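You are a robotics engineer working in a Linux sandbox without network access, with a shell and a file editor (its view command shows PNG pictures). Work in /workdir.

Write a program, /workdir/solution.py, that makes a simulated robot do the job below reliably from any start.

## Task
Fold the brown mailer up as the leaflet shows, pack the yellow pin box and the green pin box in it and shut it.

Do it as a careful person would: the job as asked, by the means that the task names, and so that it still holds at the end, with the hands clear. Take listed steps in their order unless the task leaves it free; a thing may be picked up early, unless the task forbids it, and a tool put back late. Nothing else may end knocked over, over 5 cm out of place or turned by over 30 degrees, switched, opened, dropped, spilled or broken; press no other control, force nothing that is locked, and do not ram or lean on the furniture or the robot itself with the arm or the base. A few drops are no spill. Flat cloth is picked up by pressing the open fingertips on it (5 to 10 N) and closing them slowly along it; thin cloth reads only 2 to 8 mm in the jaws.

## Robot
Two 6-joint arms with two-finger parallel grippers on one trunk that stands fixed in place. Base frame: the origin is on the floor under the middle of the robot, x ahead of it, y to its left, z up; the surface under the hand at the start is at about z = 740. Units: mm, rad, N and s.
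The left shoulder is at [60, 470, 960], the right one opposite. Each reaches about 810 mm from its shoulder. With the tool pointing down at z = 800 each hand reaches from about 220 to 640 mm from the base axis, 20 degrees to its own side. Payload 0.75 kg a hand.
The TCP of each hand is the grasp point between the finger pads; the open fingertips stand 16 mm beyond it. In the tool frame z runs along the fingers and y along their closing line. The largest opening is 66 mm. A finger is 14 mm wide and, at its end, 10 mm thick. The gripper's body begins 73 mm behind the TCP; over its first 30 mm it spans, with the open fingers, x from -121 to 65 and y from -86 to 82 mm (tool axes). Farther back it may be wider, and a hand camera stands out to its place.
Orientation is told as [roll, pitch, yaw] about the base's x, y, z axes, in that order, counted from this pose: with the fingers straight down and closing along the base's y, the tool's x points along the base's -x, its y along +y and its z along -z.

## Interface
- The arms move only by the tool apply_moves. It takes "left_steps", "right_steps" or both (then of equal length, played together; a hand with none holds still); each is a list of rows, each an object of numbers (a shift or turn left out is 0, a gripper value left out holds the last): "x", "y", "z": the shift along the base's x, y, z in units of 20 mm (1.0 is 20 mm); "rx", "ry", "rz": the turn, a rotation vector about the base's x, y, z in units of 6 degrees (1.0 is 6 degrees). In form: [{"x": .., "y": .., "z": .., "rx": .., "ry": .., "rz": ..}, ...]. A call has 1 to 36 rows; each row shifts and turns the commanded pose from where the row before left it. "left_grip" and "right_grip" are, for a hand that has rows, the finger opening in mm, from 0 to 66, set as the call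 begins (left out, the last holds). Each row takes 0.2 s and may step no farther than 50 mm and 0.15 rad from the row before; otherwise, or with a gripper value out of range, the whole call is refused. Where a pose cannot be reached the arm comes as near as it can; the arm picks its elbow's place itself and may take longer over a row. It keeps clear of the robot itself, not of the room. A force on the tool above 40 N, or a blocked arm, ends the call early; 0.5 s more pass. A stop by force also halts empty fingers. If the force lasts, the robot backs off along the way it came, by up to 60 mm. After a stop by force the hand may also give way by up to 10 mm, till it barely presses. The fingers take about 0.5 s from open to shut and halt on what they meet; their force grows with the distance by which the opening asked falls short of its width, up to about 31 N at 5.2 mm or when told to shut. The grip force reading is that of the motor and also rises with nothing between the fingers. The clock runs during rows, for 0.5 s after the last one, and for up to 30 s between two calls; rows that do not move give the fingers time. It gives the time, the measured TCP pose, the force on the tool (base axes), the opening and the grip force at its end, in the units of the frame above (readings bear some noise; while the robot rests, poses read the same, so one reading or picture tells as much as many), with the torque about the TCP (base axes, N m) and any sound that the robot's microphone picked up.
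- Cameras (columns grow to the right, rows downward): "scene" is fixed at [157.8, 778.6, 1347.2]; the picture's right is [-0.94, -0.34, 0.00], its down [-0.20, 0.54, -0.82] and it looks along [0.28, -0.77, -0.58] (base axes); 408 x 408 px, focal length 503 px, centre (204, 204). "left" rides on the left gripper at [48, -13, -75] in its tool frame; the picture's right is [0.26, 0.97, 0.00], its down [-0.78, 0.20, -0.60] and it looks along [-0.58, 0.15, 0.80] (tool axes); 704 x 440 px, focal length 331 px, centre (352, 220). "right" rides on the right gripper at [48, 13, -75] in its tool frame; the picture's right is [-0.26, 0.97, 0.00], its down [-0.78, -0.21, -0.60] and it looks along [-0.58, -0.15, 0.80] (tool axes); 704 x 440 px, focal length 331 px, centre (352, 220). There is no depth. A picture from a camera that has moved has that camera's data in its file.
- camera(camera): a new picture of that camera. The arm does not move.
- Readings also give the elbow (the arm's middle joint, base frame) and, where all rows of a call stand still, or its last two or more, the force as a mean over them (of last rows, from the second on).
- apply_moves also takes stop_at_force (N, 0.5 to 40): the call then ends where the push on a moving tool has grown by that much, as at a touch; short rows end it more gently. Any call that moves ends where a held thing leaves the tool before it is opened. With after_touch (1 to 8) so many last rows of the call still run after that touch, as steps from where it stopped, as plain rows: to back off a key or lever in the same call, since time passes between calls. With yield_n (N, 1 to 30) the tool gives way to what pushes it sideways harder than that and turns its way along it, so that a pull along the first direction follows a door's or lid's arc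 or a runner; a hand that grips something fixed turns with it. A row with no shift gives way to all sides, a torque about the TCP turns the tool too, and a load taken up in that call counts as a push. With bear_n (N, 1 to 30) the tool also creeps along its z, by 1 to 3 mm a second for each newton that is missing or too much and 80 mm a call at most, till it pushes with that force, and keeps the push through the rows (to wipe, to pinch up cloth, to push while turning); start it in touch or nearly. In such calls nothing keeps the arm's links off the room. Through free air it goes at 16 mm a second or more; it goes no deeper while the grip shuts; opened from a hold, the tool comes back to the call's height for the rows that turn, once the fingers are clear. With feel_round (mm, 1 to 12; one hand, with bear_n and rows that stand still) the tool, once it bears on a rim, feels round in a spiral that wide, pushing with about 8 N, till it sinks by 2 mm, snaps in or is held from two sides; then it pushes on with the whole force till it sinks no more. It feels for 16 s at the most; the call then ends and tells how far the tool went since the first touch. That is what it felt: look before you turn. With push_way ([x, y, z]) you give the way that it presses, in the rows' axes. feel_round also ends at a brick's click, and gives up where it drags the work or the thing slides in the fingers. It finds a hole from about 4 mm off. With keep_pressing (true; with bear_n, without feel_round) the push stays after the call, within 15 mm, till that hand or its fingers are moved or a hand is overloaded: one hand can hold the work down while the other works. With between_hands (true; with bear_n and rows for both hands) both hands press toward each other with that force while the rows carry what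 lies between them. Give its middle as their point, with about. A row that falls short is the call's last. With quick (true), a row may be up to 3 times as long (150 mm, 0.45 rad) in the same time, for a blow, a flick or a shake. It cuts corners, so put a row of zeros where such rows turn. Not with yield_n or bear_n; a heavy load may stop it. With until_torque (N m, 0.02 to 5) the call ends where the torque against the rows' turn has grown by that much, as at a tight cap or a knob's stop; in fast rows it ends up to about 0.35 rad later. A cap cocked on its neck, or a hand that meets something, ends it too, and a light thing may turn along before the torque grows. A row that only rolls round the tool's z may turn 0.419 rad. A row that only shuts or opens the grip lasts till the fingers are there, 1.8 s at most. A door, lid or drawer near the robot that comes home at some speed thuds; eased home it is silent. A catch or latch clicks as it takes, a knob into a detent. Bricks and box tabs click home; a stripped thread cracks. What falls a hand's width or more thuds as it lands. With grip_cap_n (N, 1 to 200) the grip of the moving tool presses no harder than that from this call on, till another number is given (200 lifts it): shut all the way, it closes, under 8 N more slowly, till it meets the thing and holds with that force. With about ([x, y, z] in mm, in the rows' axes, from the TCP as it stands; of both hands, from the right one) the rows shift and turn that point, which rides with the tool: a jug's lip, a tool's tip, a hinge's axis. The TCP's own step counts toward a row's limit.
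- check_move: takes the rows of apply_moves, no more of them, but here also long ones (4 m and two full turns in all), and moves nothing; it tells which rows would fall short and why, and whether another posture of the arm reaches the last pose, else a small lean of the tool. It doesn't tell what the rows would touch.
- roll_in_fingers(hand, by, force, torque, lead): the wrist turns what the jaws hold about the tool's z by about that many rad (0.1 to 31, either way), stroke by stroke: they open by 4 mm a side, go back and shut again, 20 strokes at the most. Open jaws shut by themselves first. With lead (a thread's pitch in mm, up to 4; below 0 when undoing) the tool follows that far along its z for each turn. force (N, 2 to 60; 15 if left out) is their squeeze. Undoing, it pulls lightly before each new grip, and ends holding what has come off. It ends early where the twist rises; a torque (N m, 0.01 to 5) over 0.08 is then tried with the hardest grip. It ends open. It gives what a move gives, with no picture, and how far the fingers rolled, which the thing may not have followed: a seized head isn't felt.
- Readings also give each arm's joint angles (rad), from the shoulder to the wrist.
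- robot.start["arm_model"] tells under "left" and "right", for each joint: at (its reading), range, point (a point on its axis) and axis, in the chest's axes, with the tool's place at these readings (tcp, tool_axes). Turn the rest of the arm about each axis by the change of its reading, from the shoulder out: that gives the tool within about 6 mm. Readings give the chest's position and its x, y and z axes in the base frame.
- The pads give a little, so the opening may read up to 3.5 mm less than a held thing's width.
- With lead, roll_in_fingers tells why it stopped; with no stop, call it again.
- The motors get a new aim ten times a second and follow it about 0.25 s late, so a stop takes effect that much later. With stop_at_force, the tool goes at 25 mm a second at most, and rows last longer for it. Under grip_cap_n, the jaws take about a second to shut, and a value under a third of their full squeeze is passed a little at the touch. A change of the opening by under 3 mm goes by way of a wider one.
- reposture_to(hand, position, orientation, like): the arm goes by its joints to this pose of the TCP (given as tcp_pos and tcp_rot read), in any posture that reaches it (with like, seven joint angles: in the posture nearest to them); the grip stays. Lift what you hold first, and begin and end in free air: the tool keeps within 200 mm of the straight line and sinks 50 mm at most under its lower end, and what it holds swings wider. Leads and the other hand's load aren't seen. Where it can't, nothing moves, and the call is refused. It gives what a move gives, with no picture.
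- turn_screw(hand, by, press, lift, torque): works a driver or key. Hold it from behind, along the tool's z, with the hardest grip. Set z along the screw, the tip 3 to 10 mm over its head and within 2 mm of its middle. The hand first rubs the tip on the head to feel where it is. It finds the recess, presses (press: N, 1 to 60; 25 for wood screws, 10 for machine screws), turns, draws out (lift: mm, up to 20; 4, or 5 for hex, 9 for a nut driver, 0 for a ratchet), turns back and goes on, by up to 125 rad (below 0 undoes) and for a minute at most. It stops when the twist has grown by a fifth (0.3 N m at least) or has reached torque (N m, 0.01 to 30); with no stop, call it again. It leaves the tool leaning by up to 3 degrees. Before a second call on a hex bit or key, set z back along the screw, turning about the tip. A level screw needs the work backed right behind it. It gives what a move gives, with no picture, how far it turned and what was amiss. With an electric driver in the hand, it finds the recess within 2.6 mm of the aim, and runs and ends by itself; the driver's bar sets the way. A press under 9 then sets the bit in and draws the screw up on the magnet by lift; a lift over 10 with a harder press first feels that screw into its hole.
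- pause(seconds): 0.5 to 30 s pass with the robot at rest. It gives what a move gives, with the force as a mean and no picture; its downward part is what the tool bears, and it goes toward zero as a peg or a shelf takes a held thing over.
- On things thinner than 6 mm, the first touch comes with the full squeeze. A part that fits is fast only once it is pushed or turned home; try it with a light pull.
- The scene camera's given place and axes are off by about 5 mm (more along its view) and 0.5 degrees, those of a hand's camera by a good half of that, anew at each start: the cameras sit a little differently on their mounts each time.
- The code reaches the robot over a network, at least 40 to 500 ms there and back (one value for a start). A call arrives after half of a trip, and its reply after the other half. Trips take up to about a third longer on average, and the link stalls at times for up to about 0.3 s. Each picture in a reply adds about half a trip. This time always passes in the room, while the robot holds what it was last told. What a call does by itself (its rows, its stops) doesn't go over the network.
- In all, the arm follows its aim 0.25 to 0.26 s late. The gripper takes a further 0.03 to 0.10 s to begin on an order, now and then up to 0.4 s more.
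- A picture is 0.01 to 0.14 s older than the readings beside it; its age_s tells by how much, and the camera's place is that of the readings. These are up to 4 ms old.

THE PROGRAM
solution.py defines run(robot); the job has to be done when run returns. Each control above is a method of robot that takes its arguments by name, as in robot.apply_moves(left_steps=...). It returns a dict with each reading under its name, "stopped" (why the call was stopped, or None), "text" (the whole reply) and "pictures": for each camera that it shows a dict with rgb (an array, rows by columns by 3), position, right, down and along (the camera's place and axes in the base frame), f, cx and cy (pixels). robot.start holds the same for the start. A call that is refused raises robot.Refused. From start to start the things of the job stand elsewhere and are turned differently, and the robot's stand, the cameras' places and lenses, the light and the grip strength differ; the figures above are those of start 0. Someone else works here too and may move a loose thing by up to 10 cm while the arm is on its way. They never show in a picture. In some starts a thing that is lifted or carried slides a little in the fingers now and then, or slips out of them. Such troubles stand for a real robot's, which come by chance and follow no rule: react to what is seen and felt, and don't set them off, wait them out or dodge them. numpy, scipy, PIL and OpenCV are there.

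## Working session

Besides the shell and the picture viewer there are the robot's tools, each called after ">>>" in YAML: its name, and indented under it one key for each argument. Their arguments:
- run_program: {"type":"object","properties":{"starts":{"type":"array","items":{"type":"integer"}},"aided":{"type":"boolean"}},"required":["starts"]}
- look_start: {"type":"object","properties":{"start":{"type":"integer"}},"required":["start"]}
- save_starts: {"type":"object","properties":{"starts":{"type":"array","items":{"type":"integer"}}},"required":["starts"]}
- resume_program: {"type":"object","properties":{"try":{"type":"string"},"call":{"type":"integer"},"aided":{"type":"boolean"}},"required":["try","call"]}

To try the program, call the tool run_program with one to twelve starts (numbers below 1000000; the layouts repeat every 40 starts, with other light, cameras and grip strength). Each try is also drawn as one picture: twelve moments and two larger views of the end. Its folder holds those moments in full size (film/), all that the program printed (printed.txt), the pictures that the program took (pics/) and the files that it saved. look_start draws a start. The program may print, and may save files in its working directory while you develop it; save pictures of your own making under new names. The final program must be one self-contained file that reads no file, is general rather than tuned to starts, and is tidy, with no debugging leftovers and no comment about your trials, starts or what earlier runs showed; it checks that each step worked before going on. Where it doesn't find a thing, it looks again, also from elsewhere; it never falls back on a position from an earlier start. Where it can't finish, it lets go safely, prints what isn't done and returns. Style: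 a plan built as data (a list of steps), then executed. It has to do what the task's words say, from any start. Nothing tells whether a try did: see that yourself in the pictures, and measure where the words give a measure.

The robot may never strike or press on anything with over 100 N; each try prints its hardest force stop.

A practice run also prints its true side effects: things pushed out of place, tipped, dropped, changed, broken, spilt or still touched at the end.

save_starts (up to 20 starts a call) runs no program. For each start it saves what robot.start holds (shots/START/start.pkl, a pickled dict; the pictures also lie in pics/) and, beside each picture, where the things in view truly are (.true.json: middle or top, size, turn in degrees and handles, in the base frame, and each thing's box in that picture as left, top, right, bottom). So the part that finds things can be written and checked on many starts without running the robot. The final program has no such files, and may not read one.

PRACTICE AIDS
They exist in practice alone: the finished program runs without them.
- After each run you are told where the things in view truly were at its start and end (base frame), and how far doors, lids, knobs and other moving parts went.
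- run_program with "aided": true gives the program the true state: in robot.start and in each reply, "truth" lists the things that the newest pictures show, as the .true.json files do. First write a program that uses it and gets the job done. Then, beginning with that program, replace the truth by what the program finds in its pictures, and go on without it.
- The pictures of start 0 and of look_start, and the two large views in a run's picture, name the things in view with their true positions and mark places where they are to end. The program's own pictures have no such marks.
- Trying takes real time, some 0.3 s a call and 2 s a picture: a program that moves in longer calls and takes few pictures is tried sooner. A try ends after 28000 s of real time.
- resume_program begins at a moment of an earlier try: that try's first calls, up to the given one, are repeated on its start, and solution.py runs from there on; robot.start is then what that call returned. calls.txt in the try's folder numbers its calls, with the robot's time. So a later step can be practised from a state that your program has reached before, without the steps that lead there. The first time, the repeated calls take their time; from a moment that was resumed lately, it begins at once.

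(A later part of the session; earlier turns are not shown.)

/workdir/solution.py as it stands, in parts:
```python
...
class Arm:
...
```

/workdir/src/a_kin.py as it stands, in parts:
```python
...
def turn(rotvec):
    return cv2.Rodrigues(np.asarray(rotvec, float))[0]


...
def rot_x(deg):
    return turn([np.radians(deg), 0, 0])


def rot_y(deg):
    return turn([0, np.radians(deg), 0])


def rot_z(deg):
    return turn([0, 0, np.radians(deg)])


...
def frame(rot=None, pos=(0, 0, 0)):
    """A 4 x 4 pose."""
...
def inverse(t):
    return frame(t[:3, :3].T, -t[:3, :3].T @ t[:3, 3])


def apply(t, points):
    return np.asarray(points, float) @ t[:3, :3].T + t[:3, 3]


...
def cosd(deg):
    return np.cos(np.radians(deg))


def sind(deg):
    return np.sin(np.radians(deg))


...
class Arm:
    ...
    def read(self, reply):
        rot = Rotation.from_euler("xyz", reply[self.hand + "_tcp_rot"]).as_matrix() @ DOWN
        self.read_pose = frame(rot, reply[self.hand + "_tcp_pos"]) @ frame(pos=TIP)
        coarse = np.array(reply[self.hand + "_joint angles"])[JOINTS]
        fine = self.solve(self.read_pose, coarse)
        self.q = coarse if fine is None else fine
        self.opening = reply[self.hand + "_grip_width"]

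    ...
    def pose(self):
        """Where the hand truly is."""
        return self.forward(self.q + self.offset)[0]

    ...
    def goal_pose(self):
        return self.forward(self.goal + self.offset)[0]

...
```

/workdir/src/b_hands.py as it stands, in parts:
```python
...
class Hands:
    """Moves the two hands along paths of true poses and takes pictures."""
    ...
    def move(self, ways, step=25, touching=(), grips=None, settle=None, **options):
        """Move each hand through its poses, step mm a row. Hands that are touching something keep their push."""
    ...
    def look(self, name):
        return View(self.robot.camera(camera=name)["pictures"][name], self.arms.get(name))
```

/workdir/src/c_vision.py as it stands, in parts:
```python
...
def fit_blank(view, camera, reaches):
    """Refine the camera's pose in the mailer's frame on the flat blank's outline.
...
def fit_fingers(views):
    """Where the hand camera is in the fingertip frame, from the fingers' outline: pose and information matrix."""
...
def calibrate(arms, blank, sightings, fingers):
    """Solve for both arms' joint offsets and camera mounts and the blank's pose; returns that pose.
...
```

```bash
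cd /workdir; cat src/b_hands.py src/c_vision.py
```

```text
# ------------------------------------------------------------------ both hands

class Hands:
    """Moves the two hands along paths of true poses and takes pictures."""

    def __init__(self, robot):
        self.robot = robot
        self.arms = {hand: Arm(robot.start, hand) for hand in HANDS}
        self.reply = robot.start

    def _send(self, paths, free, **options):
        before = {hand: self.arms[hand].q for hand in paths}
        rows = {hand + "_steps": self.arms[hand].rows_for(path) for hand, path in paths.items()}
        self.reply = self.robot.apply_moves(**rows, **options)
        for arm in self.arms.values():
            arm.read(self.reply)
        short = [key for key in self.reply if "out of reach" in key]
        for hand in paths:
            if self.reply["stopped"] or any(key.startswith(hand) for key in short):
                self.arms[hand].lose_aim()
            elif hand in free:
                self.arms[hand].learn(before[hand])
        if self.reply["stopped"]:
            raise Trouble("a move was stopped: " + self.reply["stopped"])
        if short:
            raise Trouble(short[0] + ": " + self.reply[short[0]])

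    def trace(self, ways, step, seeds=None):
        """Joint paths, of equal length, along straight pieces through each hand's poses."""
        paths = {hand: [] for hand in ways}
        seeds = dict(seeds or {hand: self.arms[hand].goal for hand in ways})
        last = {hand: self.arms[hand].forward(seeds[hand] + self.arms[hand].offset)[0] for hand in ways}
        for k in range(max(map(len, ways.values()))):
            gaps = {hand: gap(last[hand], way[min(k, len(way) - 1)]) for hand, way in ways.items()}
            count = max(max(np.linalg.norm(g[:3]) / step, np.linalg.norm(g[3:]) / min(0.11, 0.015 * step))
                        for g in gaps.values())
            count = max(1, int(np.ceil(count - 0.05)))
            for hand, g in gaps.items():
                for share in np.arange(1, count + 1) / count:
                    q = self.arms[hand].joints_for(moved(last[hand], g * share), seeds[hand])
                    if q is None or abs(q - seeds[hand]).max() > 0.7:
                        raise Trouble("the %s hand cannot reach a place that it needs" % hand)
                    paths[hand].append(q)
                    seeds[hand] = q
                last[hand] = moved(last[hand], g)
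        return paths

    def play(self, paths, free=(), grips=None, **options):
        options.update({hand + "_grip": float(width) for hand, width in (grips or {}).items()})
        length = len(next(iter(paths.values())))
        calls = -(-length // 36)
        for k in range(calls):
            part = slice(k * length // calls, (k + 1) * length // calls)
            self._send({hand: path[part] for hand, path in paths.items()}, free, **options)

    def move(self, ways, step=25, touching=(), grips=None, settle=None, **options):
        """Move each hand through its poses, step mm a row. Hands that are touching something keep their push."""
        ways = {hand: way if isinstance(way, list) else [way] for hand, way in ways.items()}
        free = [hand for hand in ways if hand not in touching]
        for hand in free:
            self.arms[hand].goal = self.arms[hand].q.copy()
        self.play(self.trace(ways, step), free, grips, **options)
        for _ in range(3 if settle else 0):
            off = [hand for hand in free if np.linalg.norm(gap(self.arms[hand].pose, ways[hand][-1])[:3]) > settle]
            if not off:
                break
            self.move({hand: ways[hand][-1] for hand in off}, step=2)

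    def grip(self, grips, **options):
        """Set the openings while the hands stand still."""
        self.play({hand: [self.arms[hand].goal] for hand in grips}, grips=grips, **options)

    def look(self, name):
        return View(self.robot.camera(camera=name)["pictures"][name], self.arms.get(name))


# ------------------------------------------------------------------ pictures

class View:
    """One picture, with what is needed to project into it."""

    def __init__(self, picture, arm=None):
        self.rgb = np.asarray(picture["rgb"])
        self.focal = picture["f"]
        self.centre = vec(picture["cx"] - 0.5, picture["cy"] - 0.5)
        axes = np.stack([picture["right"], picture["down"], picture["along"]], 1)
        self.given = frame(orthonormal(axes), picture["position"])
        self.arm = arm
        if arm:
            self.q, self.opening = arm.q.copy(), arm.opening
            self.on_tool = inverse(arm.read_pose) @ self.given
        smooth = cv2.GaussianBlur(self.rgb.astype(np.float32), (0, 0), 0.7)
        self.light = smooth.mean(2)
        self.warm = smooth[..., 0] - smooth[..., 2]

    @property
    def pose(self):
        """The camera's pose by the calibration as it stands."""
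        if not self.arm:
            return self.given
        return self.arm.forward(self.q + self.arm.offset)[0] @ self.on_tool @ self.arm.mount

    def project(self, points):
        """Pixels of points given in the camera's frame."""
        return points[..., :2] / np.maximum(points[..., 2:], 1.0) * self.focal + self.centre

    def sample(self, image, pixels, outside=np.nan, order=1):
        return ndimage.map_coordinates(image, [pixels[..., 1], pixels[..., 0]], order=order, cval=outside)

    def own_fingers(self):
        """Mask of the pixels that the camera's own hand may cover."""
        mask = np.zeros(self.light.shape, np.uint8)
        to_camera = inverse(self.on_tool @ self.arm.mount)
        for side in (1, -1):
            pixels = self.project(apply(to_camera, finger_corners(side, self.opening, 58)))
            cv2.fillConvexPoly(mask, cv2.convexHull(np.clip(pixels, -5000, 5000).astype(np.int32)), 1)
        return cv2.dilate(mask, np.ones((21, 21), np.uint8)).astype(np.float32)


def finger_corners(side, opening, length):
    """Corners of a finger's last stretch, a tapering wedge, in the fingertip frame."""
    return np.array([[x, side * (opening / 2 + y), -s] for s in (0, length)
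                     for x in (-5 - 0.42 * s, 5 + 0.18 * s) for y in (0.138 * s, 1.7 + 0.5 * s)])


def find_edges(view, image, points, along, outward, reach, blocked=None, least=1.5):
    """Look for a fall of the image's value across model edges, given in the camera's frame.

    Returns which samples found one, the pixels found and the edges' normals in the picture.
    """
    pixels = view.project(points)
    tangent = view.project(points + 0.1 * along) - pixels
    normal = np.c_[-tangent[:, 1], tangent[:, 0]] / (np.linalg.norm(tangent, axis=1)[:, None] + 1e-9)
    normal *= np.sign(((view.project(points + 0.1 * outward) - pixels) * normal).sum(1))[:, None]
    span = np.arange(-reach - 2, reach + 2.01, 0.5)
    line = pixels[:, None] + normal[:, None] * span[None, :, None]
    fall = -ndimage.gaussian_filter1d(view.sample(image, line), 2, axis=1, order=1, mode="nearest", truncate=2.5)
    if blocked is not None:
        fall[view.sample(blocked, line, 1, 0) > 0] = np.nan
    rows, middle = np.arange(len(points)), len(span) // 2
    best = np.nan_to_num(fall[:, 3:-3], nan=-1e9).argmax(1) + 3
    before, peak, after = fall[rows, best - 1], fall[rows, best], fall[rows, best + 1]
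    seen = np.isfinite(fall[:, middle]) & (points[:, 2] > 15)
    found = seen & (peak > least) & (peak >= before) & (peak >= after)
    shift = span[best] + np.nan_to_num(0.25 * (before - after) / np.minimum(before - 2 * peak + after, -1e-6))
    return seen, found, pixels + normal * shift[:, None], normal


def edge_terms(view, points, targets, normal):
    """Pixel errors of edge points, and how they change with a small move of the camera in its own frame."""
    error = ((targets - view.project(points)) * normal).sum(1)
    depth = np.maximum(points[:, 2:], 1.0)
    pull = view.focal / depth * np.c_[normal, -(normal * points[:, :2]).sum(1, keepdims=True) / depth]
    return error, np.c_[-pull, np.cross(pull, points)]


def nudged(pose, step):
    return pose @ frame(turn(step[3:]), step[:3])


# ------------------------------------------------------------------ the flat blank

CARD = 3.0
# Left half of the blank's outline. The mailer's frame lies on the table under the middle of the base,
# with x toward the lid and y to the left.
HALF_OUTLINE = np.array([
    (-106.3, 10), (-106.3, 89.8), (-104.3, 89.8), (-103, 112), (-88.3, 137.2), (-56, 137.2), (-53, 134), (-53, 93),
    (-51.5, 93), (-51.5, 148.2), (-48.9, 148.2), (-45.8, 208.1), (-8, 208.1), (-8, 210.5), (8, 210.5), (8, 208.1),
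    (45.8, 208.1), (48.9, 148.2), (51.5, 148.2), (51.5, 93), (53, 93), (53, 134), (56, 137.2), (88.3, 137.2),
    (103, 112), (104.3, 89.8), (106.6, 89.8), (106.6, 82.7), (110, 82.7), (111.5, 89), (116.8, 100.7), (129, 112.9),
    (141.5, 122.1), (151.7, 128.1), (184.2, 128.1), (200.1, 82.8), (206, 82.8), (206, 77.5), (236, 77.6),
    (244.8, 75), (251.6, 69), (255.8, 60.4), (255.8, 0)])
OUTLINE = np.vstack([HALF_OUTLINE, (HALF_OUTLINE * [1, -1])[-2::-1]])


def outline_samples():
    """Points on the blank's free edges, with their outward normals."""
    points, normals = [], []
    for a, b in zip(OUTLINE, OUTLINE[1:]):
        length = np.linalg.norm(b - a)
        slit = 50 < abs(a[0]) < 54 and a[0] == b[0]
        if length > 6 and not slit:
            for s in np.arange(2, length - 1.9, 3):
                points.append(a + (b - a) * s / length)
                normals.append([(a[1] - b[1]) / length, (b[0] - a[0]) / length])
    return np.array(points), np.array(normals)


def fit_blank(view, camera, reaches):
    """Refine the camera's pose in the mailer's frame on the flat blank's outline.

    Returns the pose, its information matrix, and how many of the edge samples in view agree with it.
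    """
    flat, normals = outline_samples()
    zero = np.zeros(len(flat))
    blocked = view.own_fingers()
    for reach in reaches:
        facing = ((camera[:2, 3] - flat) * normals).sum(1) > 0
        model = np.c_[flat, np.where(facing, 0, CARD)]
        rot = camera[:3, :3]
        seen, found, targets, normal = find_edges(
            view, view.warm, apply(inverse(camera), model), np.c_[normals[:, 1], -normals[:, 0], zero] @ rot,
            np.c_[normals, zero] @ rot, reach, blocked)
        if found.sum() < 30:
            return camera, np.zeros((6, 6)), 0, seen.sum()
        scale = max(reach / 6, 0.5)
        damping = np.diag([1e-2] * 3 + [1e3] * 3) * (4 * scale ** 2 if reach > 8 else 0.01)
        for _ in range(4):
            error, jac = edge_terms(view, apply(inverse(camera), model[found]), targets[found], normal[found])
            weight = 1 / (1 + (error / scale) ** 2)
            info = jac.T @ (jac * weight[:, None])
            camera = nudged(camera, np.linalg.solve(info + damping, jac.T @ (weight * error)))
    return camera, info / 9, int((abs(error) < 1.2).sum()), seen.sum()


def fit_fingers(views):
    """Where the hand camera is in the fingertip frame, from the fingers' outline: pose and information matrix."""
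    view = views[0]
    light = np.minimum(np.max([v.light for v in views], 0), 110)
    points, along, outward = [], [], []
    for side in (1, -1):
        y = side * view.opening / 2
        for first, way, spots, out in (
                ((-5, y, 0), (1, 0, 0), np.arange(2, 8.1, 0.5), (0, 0, 1)),
                ((-5, y, 0), (-0.42, side * 0.138, -1), np.arange(2, 15), (-1, 0, 0)),
                ((5, y + side * 1.7, 0), (0.176, side * 0.54, -1), np.arange(2, 15), (1, 0, 0))):
            points += [np.add(first, np.multiply(way, s)) for s in spots]
            along += [way] * len(spots)
            outward += [out] * len(spots)
    points, along, outward = np.array(points), np.array(along, float), np.array(outward, float)
    camera = view.on_tool
    for reach in (22, 14, 8, 4, 3):
        rot = camera[:3, :3]
        _, found, targets, normal = find_edges(view, -light, apply(inverse(camera), points), along @ rot,
                                               outward @ rot, reach)
        for _ in range(4):
            error, jac = edge_terms(view, apply(inverse(camera), points[found]), targets[found], normal[found])
            weight = 1 / (1 + (error / max(reach / 4, 0.7)) ** 2)
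            info = jac.T @ (jac * weight[:, None])
            step = np.linalg.solve(info[:3, :3] + 0.01 * np.eye(3), (jac.T @ (weight * error))[:3])
            camera = nudged(camera, np.r_[step, 0, 0, 0])
    good = (abs(error) < 1.5).sum() > 0.7 * len(points)
    return camera, info / 30 * good


def calibrate(arms, blank, sightings, fingers):
    """Solve for both arms' joint offsets and camera mounts and the blank's pose; returns that pose.

    sightings: (view, camera pose in the mailer's frame, information); fingers: per hand, fit_fingers' result.
    """
    spread = np.r_[np.tile(np.r_[0.04, 0.004, 0.004, 0.07, 0.05, 0.07, 2.5, 2.5, 2.5, 0.006, 0.006, 0.006], 2),
                   100, 100, 3, 1]
    x = np.r_[np.zeros(24), 0, 0, 0, 0]
    for k, hand in enumerate(HANDS):
        x[12 * k:12 * k + 12] = np.r_[arms[hand].offset, gap(np.eye(4), arms[hand].mount)]
    floor = np.diag([0.4] * 3 + [0.0015] * 3) ** 2
    for round_ in range(7):
        lhs, rhs = np.diag(spread ** -2), -x / spread ** 2
        place = moved(blank, np.r_[x[24:27], 0, 0, x[27]])
        for k, hand in enumerate(HANDS):
            arms[hand].offset = x[12 * k:12 * k + 6].copy()
            arms[hand].mount = nudged(np.eye(4), x[12 * k + 6:12 * k + 12])
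        for view, camera, info in sightings:
            k = 12 * HANDS.index(view.arm.hand)
            pose, (tip, arm_jac, _) = view.pose, view.arm.forward(view.q + view.arm.offset)
            to_camera = np.kron(np.eye(2), pose[:3, :3].T)
            lever = np.eye(6)
            lever[:3, 3:] = -skew(pose[:3, 3] - tip[:3, 3])
            jac = np.zeros((6, 28))
            jac[:, k:k + 6], jac[:, k + 6:k + 12] = to_camera @ lever @ arm_jac, np.eye(6)
            jac[:, 24:] = -to_camera @ np.c_[np.eye(6)[:, :3], np.r_[np.cross(UP, pose[:3, 3] - place[:3, 3]), UP]]
            error = to_camera @ gap(pose, place @ camera)
            weight = np.linalg.inv(np.linalg.inv(info) + floor)
            if round_ > 2:
                weight /= 1 + error @ weight @ error / 30
            lhs, rhs = lhs + jac.T @ weight @ jac, rhs + jac.T @ weight @ error
        for hand, (view, camera, info) in fingers.items():
            part = slice(12 * HANDS.index(hand) + 6, 12 * HANDS.index(hand) + 12)
            lhs[part, part] += info
            rhs[part] += info @ gap(np.eye(4), inverse(view.on_tool @ arms[hand].mount) @ camera)
        x += np.linalg.solve(lhs, rhs)
    return place
```

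View /workdir/start0/pics/000_scene.png

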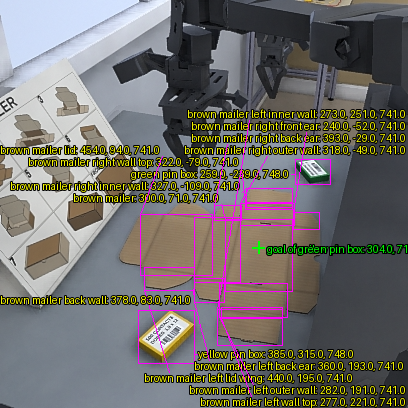

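View /workdir/dev/ortho.png

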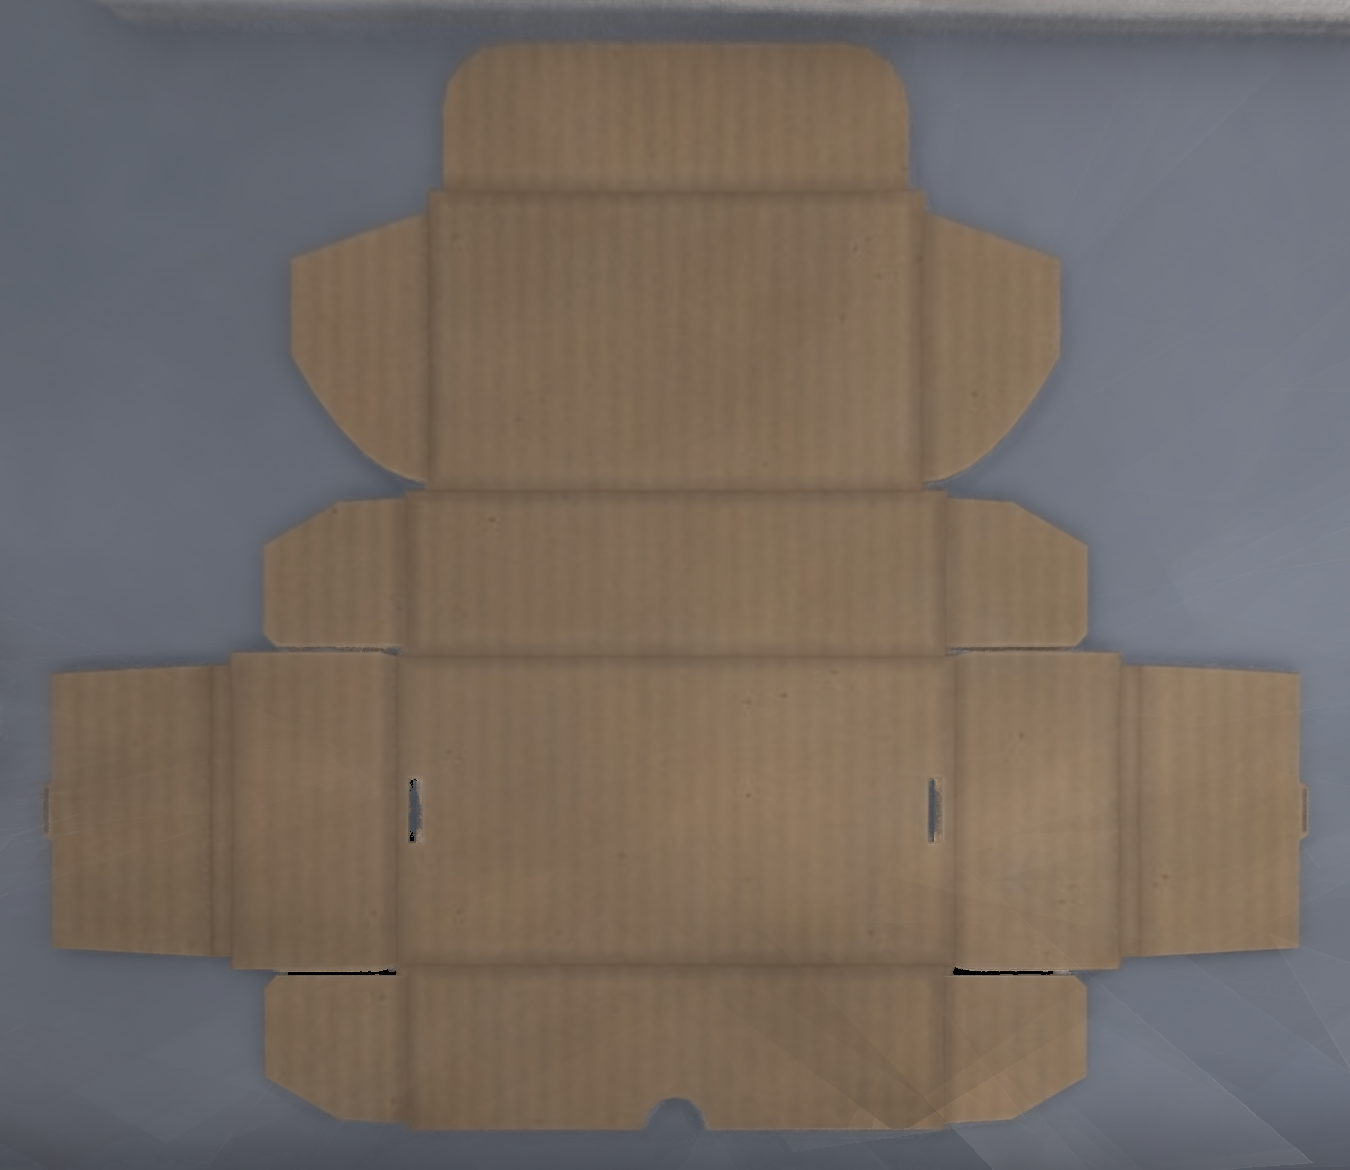

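```bash
cd /workdir; cat dev/t_cal.py; cat dev/cal1.py | head -50; cat solution.py; cat dev/sheet.py; ls runs/006_start38 runs/006_start38/pics | head -60; python -c "
import json;d=json.load(open('shots/0/pics/000_scene.true.json'))
print(json.dumps(d)[:3500])"
```

```text
import sys,pickle,time;sys.path.insert(0,'dev')
exec(''.join(open('src/'+f).read() for f in('a_kin.py','b_hands.py','c_vision.py')))
np.set_printoptions(precision=2,suppress=True,linewidth=200)
from cal1 import mpose
for run in('38','11'):
  st,out=pickle.load(open(f'runs/006_start{run}/out.pkl','rb'));c,Rm=mpose(st);B=frame(Rm,c)
  arms={h:Arm(st,h) for h in HANDS};S=[];t=time.time()
  for h,p,R,r,cam in out:
    arms[h].read(r);v=View(cam,arms[h]);C,info,n,seen=fit_blank(v,inverse(B)@v.pose,(40,30,20,12,8,5,4,4))
    if n>.6*seen and n>60: S.append((v,C,info))
    else: print('bad',n,seen)
  print(len(S),time.time()-t)
  ref=None
  for sel in (slice(None),slice(0,4),slice(4,8),slice(8,12),slice(12,16),slice(16,20)):
    s=sum([[x for x in S if x[0].arm.hand==h][sel] for h in HANDS],[]);F={}
    for h in HANDS:
        V=[x[0] for x in s if x[0].arm.hand==h];F[h]=(V[0],)+fit_fingers(V);arms[h].offset=np.zeros(6);arms[h].mount=np.eye(4)
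    P=calibrate(arms,B,s,F)
    tips=np.array([(inverse(P)@v.arm.forward(v.q+v.arm.offset)[0])[:3,3] for v,_,_ in S])
    if ref is None: ref=tips
    print(gap(B,P)[:3],[(np.degrees(arms[h].offset),arms[h].mount[:3,3],F[h][2].any()) for h in HANDS],'err',np.sqrt(((tips-ref)**2).mean(0)))
import sys;sys.path.insert(0,'dev')
from base import *; from vis0 import *
import collections
def mpose(st):
    T={t['name']:t for t in st['truth']}
    c=np.array(T['brown mailer']['centre']);c[2]=740
    d=np.array(T['brown mailer left inner wall']['handles'][0])-T['brown mailer right inner wall']['handles'][0]
    return c,Rz(np.degrees(np.arctan2(d[1],d[0]))-90)
if __name__=='__main__':
  S=samples(poly());acc=0;cnt=0;E=collections.defaultdict(list);res={}
  for run in ['006_start38','006_start11']:
    st,out=pickle.load(open(f'runs/{run}/out.pkl','rb'));c,Rm=mpose(st);res[run]=[]
    for h,p,R,r,cam in out:
        Rc,tc=camT(cam);R1=Rm.T@Rc;t1=Rm.T@(tc-c)
        f=fit(cam,R1,t1,S)
        if f is None: continue
        R2,t2,q=f
        dR=np.degrees(Rot.from_matrix(R1.T@R2).as_rotvec())
        if run[-1]=='8':print(h,q['n'],q['inl'],round(q['rms'],2),np.round(t2-t1,1),np.round(dR,1))
        if q['inl']>80 and q['inl']>.6*q['n']:
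            res[run].append((h,p,R,r,Rc,tc,Rm@R2,Rm@t2+c,q['A']))
            im=rect(cam,R2,t2).astype('f4');w=(im.mean(2)>70)*1.
            w=cv2.erode(w,np.ones((3,3)))/np.linalg.norm(t2-[50,0,0])**4
            acc=acc+im*w[...,None];cnt=cnt+w
  pickle.dump(res,open('dev/cal1.pkl','wb'))
  im=(acc/np.maximum(cnt,1e-20)[...,None]).astype('u1')
  cv2.imwrite('dev/ortho.png',im)
  P=poly();cv2.polylines(im,[np.round(np.c_[(225-P[:,1])*3,(270-P[:,0])*3]).astype('i4')],True,(0,255,0),1)
  cv2.imwrite('dev/s.png',im)
import numpy as np, cv2, pickle
from scipy.spatial.transform import Rotation as Rot
R0=np.diag([-1.,1.,-1.])
def rpy2R(r): return Rot.from_euler('xyz',r).as_matrix()@R0
def R2rpy(R): return Rot.from_matrix(R@R0.T).as_euler('xyz')
def rv(v): return Rot.from_rotvec(v).as_matrix()
def Rz(d): return rv([0,0,np.radians(d)])
def Ry(d): return rv([0,np.radians(d),0])
def Rx(d): return rv([np.radians(d),0,0])
class Bot:
    def __init__(s,robot):
        s.r=robot; s.last=robot.start
        s.p={h:np.array(s.last[h+'_tcp_pos']) for h in('left','right')}
        s.R={h:rpy2R(s.last[h+'_tcp_rot']) for h in('left','right')}
        s.n=0
    def rows(s,h,p,R,n):
        d=(p-s.p[h])/n/20; w=Rot.from_matrix(R@s.R[h].T).as_rotvec()/n/np.radians(6)
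        s.p[h]=p.copy(); s.R[h]=R.copy()
        return [dict(x=d[0],y=d[1],z=d[2],rx=w[0],ry=w[1],rz=w[2]) for _ in range(n)]
    def go(s,step=30,**kw):
        T={h:kw.pop(h) for h in('left','right') if h in kw}
        n=1
        for h,(p,R) in T.items():
            n=max(n,int(np.ceil(np.linalg.norm(np.array(p)-s.p[h])/step)),int(np.ceil(Rot.from_matrix(R@s.R[h].T).magnitude()/0.13)))
        a={h+'_steps':s.rows(h,np.array(p,float),R,n) for h,(p,R) in T.items()}
        s.last=s.r.apply_moves(**a,**kw)
        for h in T:
            print(h,'cmd',np.round(s.p[h],1),'got',s.last[h+'_tcp_pos'],'rerr',np.round(np.degrees(Rot.from_matrix(rpy2R(s.last[h+'_tcp_rot'])@s.R[h].T).as_rotvec()),1),'F',s.last[h+'_force'],s.last['stopped'],'t',s.last['time'])
        return s.last
import numpy as np
from scipy.spatial.transform import Rotation as Rot
JJ=[0,1,3,4,5,6]
def rvm(a,th):
    K=np.array([[0,-a[2],a[1]],[a[2],0,-a[0]],[-a[1],a[0],0]]);return np.eye(3)+np.sin(th)*K+(1-np.cos(th))*K@K
class Arm:
    def __init__(s,st,h):
        m=st['arm_model'][h];C=np.array(st['chest axes']).T;c=np.array(st['chest position'])
        s.q0=np.array(m['at'])[JJ];s.P=np.array(m['point'])[JJ]@C.T+c;s.A=np.array(m['axis'])[JJ]@C.T;s.A/=np.linalg.norm(s.A,axis=1)[:,None]
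        s.p=C@m['tcp']+c;R=C@np.array(m['tool_axes']).T;u,_,v=np.linalg.svd(R);s.R=u@v;s.lim=np.array(m['range'])[JJ]
    def fk(s,q):
        R=np.eye(3);t=np.zeros(3);P=[];A=[]
        for i in range(6):
            P.append(R@s.P[i]+t);A.append(R@s.A[i])
            r=rvm(s.A[i],q[i]-s.q0[i]);t=t+R@(s.P[i]-r@s.P[i]);R=R@r
        p=R@s.p+t;P=np.array(P);A=np.array(A)
        return p,R@s.R,np.vstack([np.cross(A,p-P).T,A.T]),P,A
    def ik(s,p,R,q):
        q=np.array(q,float)
        for _ in range(30):
            a,b,J,_,_=s.fk(q);e=np.r_[p-a,Rot.from_matrix(R@b.T).as_rotvec()]
            if abs(e[:3]).max()<.01 and abs(e[3:]).max()<1e-4: break
            d=np.linalg.lstsq(J,e,rcond=None)[0];q+=d*min(1,.4/abs(d).max())
        return q
    def grav(s,q):
        p,R,J,P,A=s.fk(q)
        M=[(1,.79,P[1]+(P[2]-P[1])*.7),(2,.32,P[2]+(P[4]-P[2])*.35),(3,.41,P[2]+(P[4]-P[2])*.85),(4,.12,P[4]+(P[5]-P[4])*.45),(5,.6,p+R@[-20,0,-110])]
        return np.array([sum(np.cross(c-P[j],[0,0,-9.81*m])@A[j] for k,m,c in M if k>=j) for j in range(6)])/1000
def run(robot):
    rng=np.random.default_rng(0);H=('left','right')
    A={h:Arm(robot.start,h) for h in H};qc={h:A[h].q0.copy() for h in H};log=[]
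    def play(Q):
        a={}
        for h in H:
            rows=[];p0,Ra=A[h].fk(qc[h])[:2]
            for q in Q[h]:
                p,R=A[h].fk(q)[:2];d=(p-p0)/20;w=Rot.from_matrix(R@Ra.T).as_rotvec()/np.radians(6);p0,Ra=p,R
                rows.append(dict(x=d[0],y=d[1],z=d[2],rx=w[0],ry=w[1],rz=w[2]))
            a[h+'_steps']=rows;qc[h]=Q[h][-1]
        r=robot.apply_moves(**a);log.append((Q,r))
    for k in range(14):
        T={}
        for h,g in zip(H,(1,-1)):
            R=Rx(-g*rng.uniform(0,45))@Rz(-g*rng.uniform(0,70))@Ry(rng.uniform(-15,15))@R0
            T[h]=A[h].ik(np.array([rng.uniform(320,420),g*rng.uniform(110,230),rng.uniform(830,880)]),R,A[h].q0)
        n=int(max(4,max(abs(T[h]-qc[h]).max() for h in H)/.04));n=min(n,36)
        play({h:np.linspace(qc[h],T[h],n+1)[1:] for h in H})
        play({h:[qc[h]] for h in H})
        for j in range(6):
            d={h:rng.choice([-1,1],6)*rng.uniform(.2,1,6)*[.02,.04,.04,.08,.08,.08] for h in H};n=rng.choice([3,4,8])
            play({h:np.linspace(qc[h],T[h]+d[h],n+1)[1:] for h in H})
    pickle.dump((robot.start,log),open('out.pkl','wb'))
import sys,glob,cv2,numpy as np,os
# sheet.py out cols scale rot files...
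out,cols,sc,rot=sys.argv[1],int(sys.argv[2]),float(sys.argv[3]),int(sys.argv[4])
ims=[]
for f in sys.argv[5:]:
    im=cv2.imread(f)
    if rot and im.shape[1]==704: im=im[::-1,::-1].copy()
    im=cv2.resize(im,None,fx=sc,fy=sc,interpolation=cv2.INTER_AREA if sc<1 else cv2.INTER_CUBIC)
    cv2.putText(im,os.path.basename(f)[:-4],(5,18),0,0.55,(0,255,255),2)
    ims.append(im)
H=max(i.shape[0] for i in ims);W=max(i.shape[1] for i in ims)
rows=(len(ims)+cols-1)//cols
S=np.zeros((rows*H,cols*W,3),np.uint8)
for k,i in enumerate(ims): S[k//cols*H:k//cols*H+i.shape[0],k%cols*W:k%cols*W+i.shape[1]]=i
cv2.imwrite(out,S)
runs/006_start38:
calls.txt
film
film.png
out.pkl
pics
printed.txt
solution.py

runs/006_start38/pics:
000_left.json
000_left.png
000_right.json
000_right.png
000_scene.json
000_scene.png
003_left.json
003_left.png
006_left.json
006_left.png
008_left.json
008_left.png
011_left.json
011_left.png
014_left.json
014_left.png
016_left.json
016_left.png
019_left.json
019_left.png
021_left.json
021_left.png
024_left.json
024_left.png
026_left.json
026_left.png
028_left.json
028_left.png
031_left.json
031_left.png
033_left.json
033_left.png
036_left.json
036_left.png
038_left.json
038_left.png
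040_left.json
040_left.png
043_left.json
043_left.png
045_left.json
045_left.png
048_left.json
048_left.png
050_left.json
050_left.png
052_left.json
052_left.png
055_left.json
055_left.png
{"time_s": 0.0, "things": [{"name": "brown mailer", "centre": [300.0, 71.0, 741.0], "size": [186.0, 103.0, 3.0], "yaw": -81.0, "tilt": 0, "foot_top_z": [740.0, 743.0], "box": [225, 219, 292, 291]}, {"name": "yellow pin box", "centre": [385.0, 315.0, 748.0], "size": [75.0, 48.0, 16.0], "yaw": -108.0, "tilt": 0, "foot_top_z": [740.0, 756.0], "box": [138, 310, 194, 363]}, {"name": "brown mailer inside", "top": [304.0, 71.0, 743.0], "size": [142.0, 76.0], "yaw": -81.0}, {"name": "green pin box", "centre": [259.0, -239.0, 748.0], "size": [75.0, 48.0, 16.0], "yaw": -54.0, "tilt": 0, "foot_top_z": [740.0, 756.0], "box": [295, 159, 330, 184]}, {"name": "brown mailer right inner wall", "centre": [327.0, -109.0, 741.0], "handles": [[329.0, -128.0, 741.0]], "moves": "turns", "axis": [-0.99, -0.15, 0.0], "pivot": [323.0, -83.0, 741.0], "now": -0.0, "shut_open": [90.0, 0.0], "box": [246, 188, 292, 207]}, {"name": "brown mailer right wall top", "centre": [322.0, -79.0, 741.0], "moves": "turns", "axis": [-0.99, -0.15, 0.0], "pivot": [322.0, -76.0, 741.0], "now": -0.0, "shut_open": [90.0, 0.0], "box": [245, 202, 292, 209]}, {"name": "brown mailer left back ear", "centre": [360.0, 193.0, 741.0], "handles": [[353.0, 210.0, 741.0]], "moves": "turns", "axis": [0.99, 0.15, 0.0], "pivot": [365.0, 172.0, 741.0], "now": 0.0, "shut_open": [90.0, 0.0], "box": [194, 278, 224, 302]}, {"name": "brown mailer right outer wall", "centre": [318.0, -49.0, 741.0], "moves": "turns", "axis": [-0.99, -0.15, 0.0], "pivot": [313.0, -21.0, 741.0], "now": -0.0, "shut_open": [90.0, 0.0], "box": [240, 203, 294, 225]}, {"name": "brown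 mailer left lid wing", "centre": [440.0, 195.0, 741.0], "handles": [[448.0, 214.0, 741.0]], "moves": "turns", "axis": [0.99, 0.15, 0.0], "pivot": [441.0, 175.0, 741.0], "now": 0.0, "shut_open": [90.0, 0.0], "box": [144, 267, 194, 290]}, {"name": "brown mailer right back ear", "centre": [393.0, -29.0, 741.0], "handles": [[392.0, -46.0, 741.0]], "moves": "turns", "axis": [-0.99, -0.15, 0.0], "pivot": [392.0, -6.0, 741.0], "now": 0.0, "shut_open": [90.0, 0.0], "box": [214, 205, 241, 220]}, {"name": "brown mailer left outer wall", "centre": [282.0, 191.0, 741.0], "moves": "turns", "axis": [0.99, 0.15, 0.0], "pivot": [286.0, 163.0, 741.0], "now": -0.0, "shut_open": [90.0, 0.0], "box": [219, 283, 287, 317]}, {"name": "brown mailer left wall top", "centre": [277.0, 221.0, 741.0], "moves": "turns", "axis": [0.99, 0.15, 0.0], "pivot": [278.0, 218.0, 741.0], "now": -0.0, "shut_open": [90.0, 0.0], "box": [221, 307, 282, 318]}, {"name": "brown mailer right front ear", "centre": [240.0, -52.0, 741.0], "handles": [[246.0, -68.0, 741.0]], "moves": "turns", "axis": [-0.99, -0.15, 0.0], "pivot": [234.0, -30.0, 741.0], "now": -0.0, "shut_open": [90.0, 0.0], "box": [293, 212, 319, 229]}, {"name": "brown mailer left inner wall", "centre": [273.0, 251.0, 741.0], "handles": [[270.0, 270.0, 741.0]], "moves": "turns", "axis": [0.99, 0.15, 0.0], "pivot": [277.0, 224.0, 741.0], "now": -0.0, "shut_open": [90.0, 0.0], "box": [217, 309, 282, 345]}, {"name": "brown mailer back wall", "centre": [378.0, 83.0, 741.0], "moves": "turns", "axis": [0.15, -0.99, 0.0], "pivot": [351.0, 79.0, 741.0], "now": -0.0, "shut_open": [90.0, 0.0], "box": [194, 217, 240, 282]}, {"name": "brown mailer lid", "centre": [454.0, 94.0, 741.0], "moves": "turns", "axis": [0.15, -0.99, 0.0], "pivot": [405.0, 87.0, 741.0], "now":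 -0.0, "shut_open": [90.0, 0.0], "box": [140, 214, 212, 275]}]}
```

```bash
cd /workdir; sed -n '/^def run/,$p' runs/006_start38/solution.py; head -20 runs/006_start38/calls.txt; cat dev/layout.py; python - <<'E'
import pickle
st=pickle.load(open('shots/0/start.pkl','rb'));print(st.keys());print(st['arm_model']['left'])
E
```

```text
def run(robot):
    b=Bot(robot)
    T={t['name']:t for t in robot.start['truth']}
    c=np.array(T['brown mailer']['centre']);c[2]=740;Rm=Rz(T['brown mailer']['yaw']+90)
    rng=np.random.default_rng(1)
    out=[]
    for h,o,g in(('left','right',1),('right','left',-1)):
        b.go(**{o:([335,-g*400,1000],R0)})
        for k in range(26):
            yaw=rng.uniform(-100,30)*g; pit=rng.uniform(-25,15); rol=rng.uniform(-30,10)*g
            R=Rx(rol)@Rz(yaw)@Ry(pit)@R0
            aim=c+Rm@np.array([rng.uniform(0,120),rng.uniform(-80,120)*g,0])
            d=R@np.array([-.3,0,.95]); z=rng.uniform(60,200)
            p=aim-d*z/-d[2]; p[0]=max(p[0],270)
            r=b.go(**{h:(p,R)},step=40)
            cam=robot.camera(camera=h)['pictures'][h]
            out.append((h,b.p[h].copy(),b.R[h].copy(),{k:v for k,v in r.items() if k!='truth'},cam))
        b.go(**{h:([335,g*400,1000],R0)})
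    pickle.dump((robot.start,out),open('out.pkl','wb'))
1 2.7 s apply_moves
2 4.9 s apply_moves
3 5.2 s camera
4 7.4 s apply_moves
5 7.6 s camera
6 10.2 s apply_moves
7 10.4 s camera
8 12.1 s apply_moves
9 12.3 s camera
10 16.0 s apply_moves
11 16.3 s camera
12 18.9 s apply_moves
13 19.2 s camera
14 21.9 s apply_moves
15 22.1 s camera
16 24.9 s apply_moves
17 25.2 s camera
18 27.6 s apply_moves
19 27.8 s camera
20 30.2 s apply_moves
import sys;sys.path.insert(0,'dev')
from base import *; from vis0 import *
import json
ims=[]
for i in (0,4,5,8,9,14,16,20,21,26,35,36):
    st=pickle.load(open(f'shots/{i}/start.pkl','rb'));o=0
    for c in('scene',):
        p=st['pictures'][c];R,t=camT(p)
        im=rect(p,R,t,s=.3,z=740,box=(950,-50,700,-700))
        f=lambda x,y:(int((700-y)*.3),int((950-x)*.3))
        for g in(1,-1): cv2.circle(im,f(60,470*g),4,(0,0,255),-1);cv2.circle(im,f(60,470*g),int(600*.3),(0,0,255),1)
        cv2.line(im,f(170,700),f(170,-700),(0,255,255));cv2.putText(im,str(i),(5,25),0,0.8,(0,0,255),2)
    ims.append(im)
cv2.imwrite('dev/s.png',np.vstack([np.hstack(ims[r*3:r*3+3]) for r in range(4)]))
dict_keys(['stopped', 'text', 'time', 'left_tcp_pos', 'left_tcp_rot', 'left_force', 'left_ft_torque', 'left_grip_width', 'left_grasp_force', 'left_joint angles', 'left_elbow', 'right_tcp_pos', 'right_tcp_rot', 'right_force', 'right_ft_torque', 'right_grip_width', 'right_grasp_force', 'right_joint angles', 'right_elbow', 'chest position', 'chest axes', 'pictures', 'arm_model'])
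{'at': [0.72292, 0.19426, 0.0, 1.50779, -0.0007, 1.45019, 0.7203], 'range': [[-3.05433, 3.05433], [-1.81514, 1.22173], [0.0, 0.0], [0.03491, 3.10669], [-3.05433, 3.05433], [-1.8326, 2.19911], [-3.05433, 3.05433]], 'point': [[60.0, 470.0, -48.0], [60.0, 470.0, 0.0], [60.0, 470.0, 0.0], [147.2, 393.0, 282.9], [295.9, 261.8, 256.7], [370.3, 196.3, 243.6], [369.5, 197.0, 138.9]], 'axis': [[0.0, 0.0, -1.0], [0.6616, 0.7499, 0.0], [0.0, 0.0, 0.0], [0.6616, 0.7499, 0.0], [-0.7434, 0.6559, 0.1309], [0.6617, 0.7498, 0.0007], [0.0075, -0.0075, 0.9999]], 'slides': [False, False, False, False, False, False, False], 'tcp': [368.8, 197.8, 43.9], 'tool_axes': [[-1.0, 0.0019, 0.0068], [0.0019, 1.0, 0.0075], [-0.0067, 0.0075, -0.9999]]}
```

```bash
cd /workdir; mkdir -p exp; cat > dev/harness.py <<'E'


# ================================================================== development harness
import pickle, base64, sys, time
np.set_printoptions(precision=1, suppress=True, linewidth=200)
LOG = open("log.txt", "w")
def log(*a):
    print(*a, file=LOG, flush=True)

class Spy:
    def __init__(self, robot, n=0):
        self.r, self.n, self.start, self.Refused = robot, n, robot.start, robot.Refused
        self.truth = {t["name"]: t for t in robot.start.get("truth", [])}
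        self.fresh = set(self.truth)
        self.last = robot.start
    def __getattr__(self, name):
        f = getattr(self.r, name)
        def call(**kw):
            self.n += 1
            r = f(**kw)
            self.last = r
            new = {t["name"]: t for t in r.get("truth", [])}
            self.truth.update(new); self.fresh = set(new)
            return r
        return call

SHORT = {"front wall": "F", "back wall": "B", "lid": "L", "tuck flap": "T", "left front ear": "lfe", "right front ear": "rfe",
         "left back ear": "lbe", "right back ear": "rbe", "left outer wall": "lo", "left wall top": "lt", "left inner wall": "li",
         "right outer wall": "ro", "right wall top": "rt", "right inner wall": "ri", "left lid wing": "lw", "right lid wing": "rw"}
def angles(spy, every=False):
    out = []
    for k, s in SHORT.items():
        n = "brown mailer " + k
        if n in spy.truth and (every or abs(spy.truth[n]["now"]) > 1):
            out.append("%s%s=%.0f" % ("" if n in spy.fresh else "?", s, spy.truth[n]["now"]))
    m = spy.truth.get("brown mailer")
    if m: out.append("%sM=%s/%s/%s" % ("" if "brown mailer" in spy.fresh else "?", m["centre"], m["yaw"], m["tilt"]))
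    return " ".join(out)

def true_blank(truth):
    m = truth["brown mailer"]
    return frame(rot_z((m["yaw"] + 90 + 90) % 180 - 90), [m["centre"][0], m["centre"][1], 740])

def checkpoint(name, job):
    spy = job.hands.robot
    job.hands.robot = None
    reply, job.hands.reply = job.hands.reply, None
    state = dict(job.__dict__); state["hands"] = dict(job.hands.__dict__)
    state["hands"]["arms"] = {h: a.__dict__ for h, a in job.hands.arms.items()}
    state = {k: v for k, v in state.items() if k not in ("views", "sightings")}
    pickle.dump((spy.n, state, spy.truth), open("ck_%s.pkl" % name, "wb"))
    job.hands.robot, job.hands.reply = spy, reply
    log("== checkpoint", name, "call", spy.n, "time", spy.last["time"])

def restore(robot, cls):
    n, state, truth = pickle.loads(base64.b64decode(RESUME))
    job = cls.__new__(cls); job.__dict__.update(state)
    job.hands = Hands.__new__(Hands); job.hands.__dict__.update(state["hands"])
    job.hands.arms = {}
    for h, d in state["hands"]["arms"].items():
        job.hands.arms[h] = Arm.__new__(Arm); job.hands.arms[h].__dict__.update(d)
    job.hands.robot = Spy(robot, n); job.hands.reply = robot.start
    truth.update(job.hands.robot.truth); job.hands.robot.truth = truth
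    return job

def show(job, tag=""):
    H = job.hands; inv = inverse(job.box); s = ""
    for h, a in H.arms.items():
        s += " %s %s err %s F %s w%.1f" % (h[0].upper(), (inv @ a.pose)[:3, 3], inv[:3, :3] @ (a.pose[:3, 3] - a.goal_pose[:3, 3]), inv[:3, :3] @ H.robot.last[h + "_force"], a.opening)
    log("#%d %s%s | %s" % (H.robot.n, tag, s, angles(H.robot)))
E
cat > dev/build.py <<'E'
# build.py exp/file.py [runs/NNN/ck_x.pkl]
import sys,glob,base64,pickle
src=''.join(open(f).read() for f in sorted(glob.glob('src/*.py')))
if len(sys.argv)>1:
    src+=open('dev/harness.py').read()
    src+='\nRESUME=%r\n'%(base64.b64encode(open(sys.argv[2],'rb').read()).decode() if len(sys.argv)>2 else None)
    if len(sys.argv)>2: print('resume at call',pickle.load(open(sys.argv[2],'rb'))[0])
    src+=open(sys.argv[1]).read()
compile(src,'solution.py','exec')
open('solution.py','w').write(src)
E
cat > exp/e1.py <<'E'
def tool(pos, lean=0, toward=0, spin=0):
    """fingers lean by `lean` degrees from straight down, pointing to heading `toward`; spin about vertical first"""
    return frame(turn(np.radians(lean) * vec(sind(toward), -cosd(toward), 0)) @ rot_z(spin) @ DOWN, pos)

class Job:
    pass

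def survey(job):
    H = job.hands; B = job.box
    sightings = []; views = {h: [] for h in HANDS}
    for aim, z, yaw, pit, rol in (((60, 60), 150, 0, 10, 0), ((40, 60), 130, -60, 0, -25), ((60, 40), 140, -85, 15, -5), ((30, 60), 110, -25, -15, -10)):
        ways = {}
        for h in HANDS:
            g = SIDE[h]
            R = rot_x(rol * g) @ rot_z(yaw * g) @ rot_y(pit) @ DOWN
            d = R @ vec(-.3, 0, .95)
            p = apply(B, [aim[0], aim[1] * g, 0]) - d * z / -d[2]
            p[0] = max(p[0], 290)
            p[1] = g * max(g * p[1], g * B[1, 3] + 125)
            ways[h] = frame(R, p)
        H.move(ways, step=40)
        show(job)
        for h in HANDS:
            v = H.look(h); views[h].append(v)
            C, info, n, seen = fit_blank(v, inverse(B) @ v.pose, (40, 30, 20, 12, 8, 5, 4, 4))
            log(h, n, seen)
            if n > 60 and n > .6 * seen: sightings.append((v, C, info))
    F = {h: (views[h][0],) + fit_fingers(views[h]) for h in HANDS}
    job.box = calibrate(H.arms, B, sightings, F)
    log("box", gap(B, job.box), [np.degrees(a.offset) for a in H.arms.values()])

def run(robot):
    job = Job(); job.hands = H = Hands(Spy(robot)); job.box = true_blank(H.robot.truth)
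    survey(job)
    H.look("scene")
    M = lambda *a, **k: job.box @ tool(*a, **k)
    H.move({h: M((0, SIDE[h] * 150, 80), 25, -90 * SIDE[h], -40 * SIDE[h]) for h in HANDS}, grips={h: 0 for h in HANDS}, settle=1.5)
    show(job)
    checkpoint("cal", job)
    for z in (30, 15, 10, 6, 3, 0, -3, -6, -9, -6, -3, 0, 5, 30):
        H.move({h: M((0, SIDE[h] * 70, z), 25, -90 * SIDE[h], -40 * SIDE[h]) for h in HANDS}, step=10, touching=HANDS if z < 8 else ())
        show(job, "z%d" % z)
E
python dev/build.py exp/e1.py; python - <<'E'
import json
for i in range(40):
    d=json.load(open(f'/workdir/shots/{i}/pics/000_scene.true.json'))
    T={t['name']:t for t in d['things']}
    for c in('left','right'):
        T.update({t['name']:t for t in json.load(open(f'/workdir/shots/{i}/pics/000_{c}.true.json'))['things']})
    f=lambda n:(T[n]['centre'][:2],T[n]['yaw']) if n in T else None
    print(i,f('brown mailer'),f('yellow pin box'),f('green pin box'))
E
```

```text
0 ([300.0, 71.0], -81.0) ([385.0, 315.0], -108.0) ([259.0, -239.0], -54.0)
1 ([317.0, -20.0], -116.0) ([271.0, 232.0], 172.0) ([450.0, -363.0], 158.0)
2 ([278.0, 32.0], -95.0) ([440.0, 270.0], 31.0) ([338.0, -288.0], 113.0)
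3 ([325.0, 134.0], -120.0) ([266.0, 378.0], 89.0) ([414.0, -302.0], -163.0)
4 ([374.0, -205.0], -68.0) ([328.0, 149.0], -120.0) ([532.0, -420.0], -52.0)
5 ([283.0, -135.0], -68.0) ([443.0, 101.0], -19.0) ([270.0, -427.0], -149.0)
6 ([356.0, 46.0], -62.0) ([253.0, 390.0], 169.0) ([404.0, -328.0], 39.0)
7 ([337.0, 56.0], -102.0) ([333.0, 425.0], 28.0) ([318.0, -219.0], -9.0)
8 ([416.0, -185.0], -130.0) ([396.0, 114.0], -3.0) ([356.0, -481.0], 41.0)
9 ([344.0, 20.0], -123.0) ([304.0, 279.0], -94.0) ([282.0, -373.0], -61.0)
10 ([302.0, 39.0], -108.0) ([318.0, 398.0], 90.0) ([367.0, -286.0], -72.0)
11 ([352.0, 0.0], -88.0) ([477.0, 322.0], 151.0) ([354.0, -289.0], -131.0)
12 ([298.0, 23.0], -116.0) ([494.0, 183.0], 72.0) ([426.0, -358.0], 72.0)
13 ([328.0, 42.0], -75.0) ([412.0, 229.0], -117.0) ([389.0, -292.0], 26.0)
14 ([411.0, 76.0], -39.0) ([302.0, 333.0], -161.0) ([596.0, -169.0], -3.0)
15 ([309.0, 18.0], -68.0) ([428.0, 358.0], 72.0) ([320.0, -367.0], 155.0)
16 ([340.0, -134.0], -88.0) ([364.0, 177.0], 137.0) ([401.0, -486.0], 101.0)
17 ([355.0, -75.0], -110.0) ([539.0, 105.0], -177.0) ([437.0, -357.0], 136.0)
18 ([360.0, 20.0], -94.0) ([376.0, 303.0], -162.0) ([511.0, -268.0], -114.0)
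19 ([349.0, -22.0], -83.0) ([451.0, 251.0], 3.0) ([361.0, -338.0], -144.0)
20 ([349.0, -162.0], -97.0) ([368.0, 169.0], -80.0) ([486.0, -493.0], -118.0)
21 ([290.0, -56.0], -62.0) ([281.0, 245.0], -64.0) ([356.0, -392.0], 134.0)
22 ([380.0, -181.0], -102.0) ([381.0, 189.0], -129.0) ([576.0, -444.0], 150.0)
23 ([302.0, 27.0], -83.0) ([272.0, 293.0], -148.0) ([377.0, -339.0], -35.0)
24 ([312.0, -47.0], -75.0) ([348.0, 257.0], -91.0) ([300.0, -374.0], -132.0)
25 ([384.0, -187.0], -78.0) ([520.0, 78.0], 66.0) ([513.0, -397.0], 66.0)
26 ([287.0, -38.0], -69.0) ([335.0, 241.0], -152.0) ([306.0, -330.0], 170.0)
27 ([308.0, -68.0], -76.0) ([293.0, 218.0], -110.0) ([298.0, -450.0], -105.0)
28 ([321.0, -28.0], -100.0) ([350.0, 290.0], 13.0) ([535.0, -244.0], -134.0)
29 ([327.0, -52.0], -96.0) ([390.0, 252.0], -65.0) ([435.0, -332.0], -122.0)
30 ([360.0, -201.0], -89.0) ([359.0, 126.0], -45.0) ([558.0, -383.0], 25.0)
31 ([349.0, -130.0], -85.0) ([526.0, 173.0], 174.0) ([360.0, -459.0], 51.0)
32 ([306.0, -8.0], -83.0) ([402.0, 306.0], -156.0) ([453.0, -224.0], 82.0)
33 ([366.0, -154.0], -80.0) ([546.0, 186.0], 77.0) ([492.0, -433.0], -90.0)
34 ([325.0, -43.0], -88.0) ([302.0, 317.0], 8.0) ([406.0, -289.0], -116.0)
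35 ([353.0, -51.0], -125.0) ([325.0, 360.0], 158.0) ([317.0, -284.0], 34.0)
36 ([357.0, -146.0], -119.0) ([402.0, 175.0], -156.0) ([449.0, -547.0], -147.0)
37 ([370.0, -165.0], -69.0) ([495.0, 203.0], -148.0) ([365.0, -455.0], 8.0)
38 ([343.0, 13.0], -92.0) ([388.0, 283.0], -130.0) ([416.0, -288.0], 139.0)
39 ([330.0, -141.0], -85.0) ([422.0, 122.0], -146.0) ([486.0, -475.0], -1.0)
```

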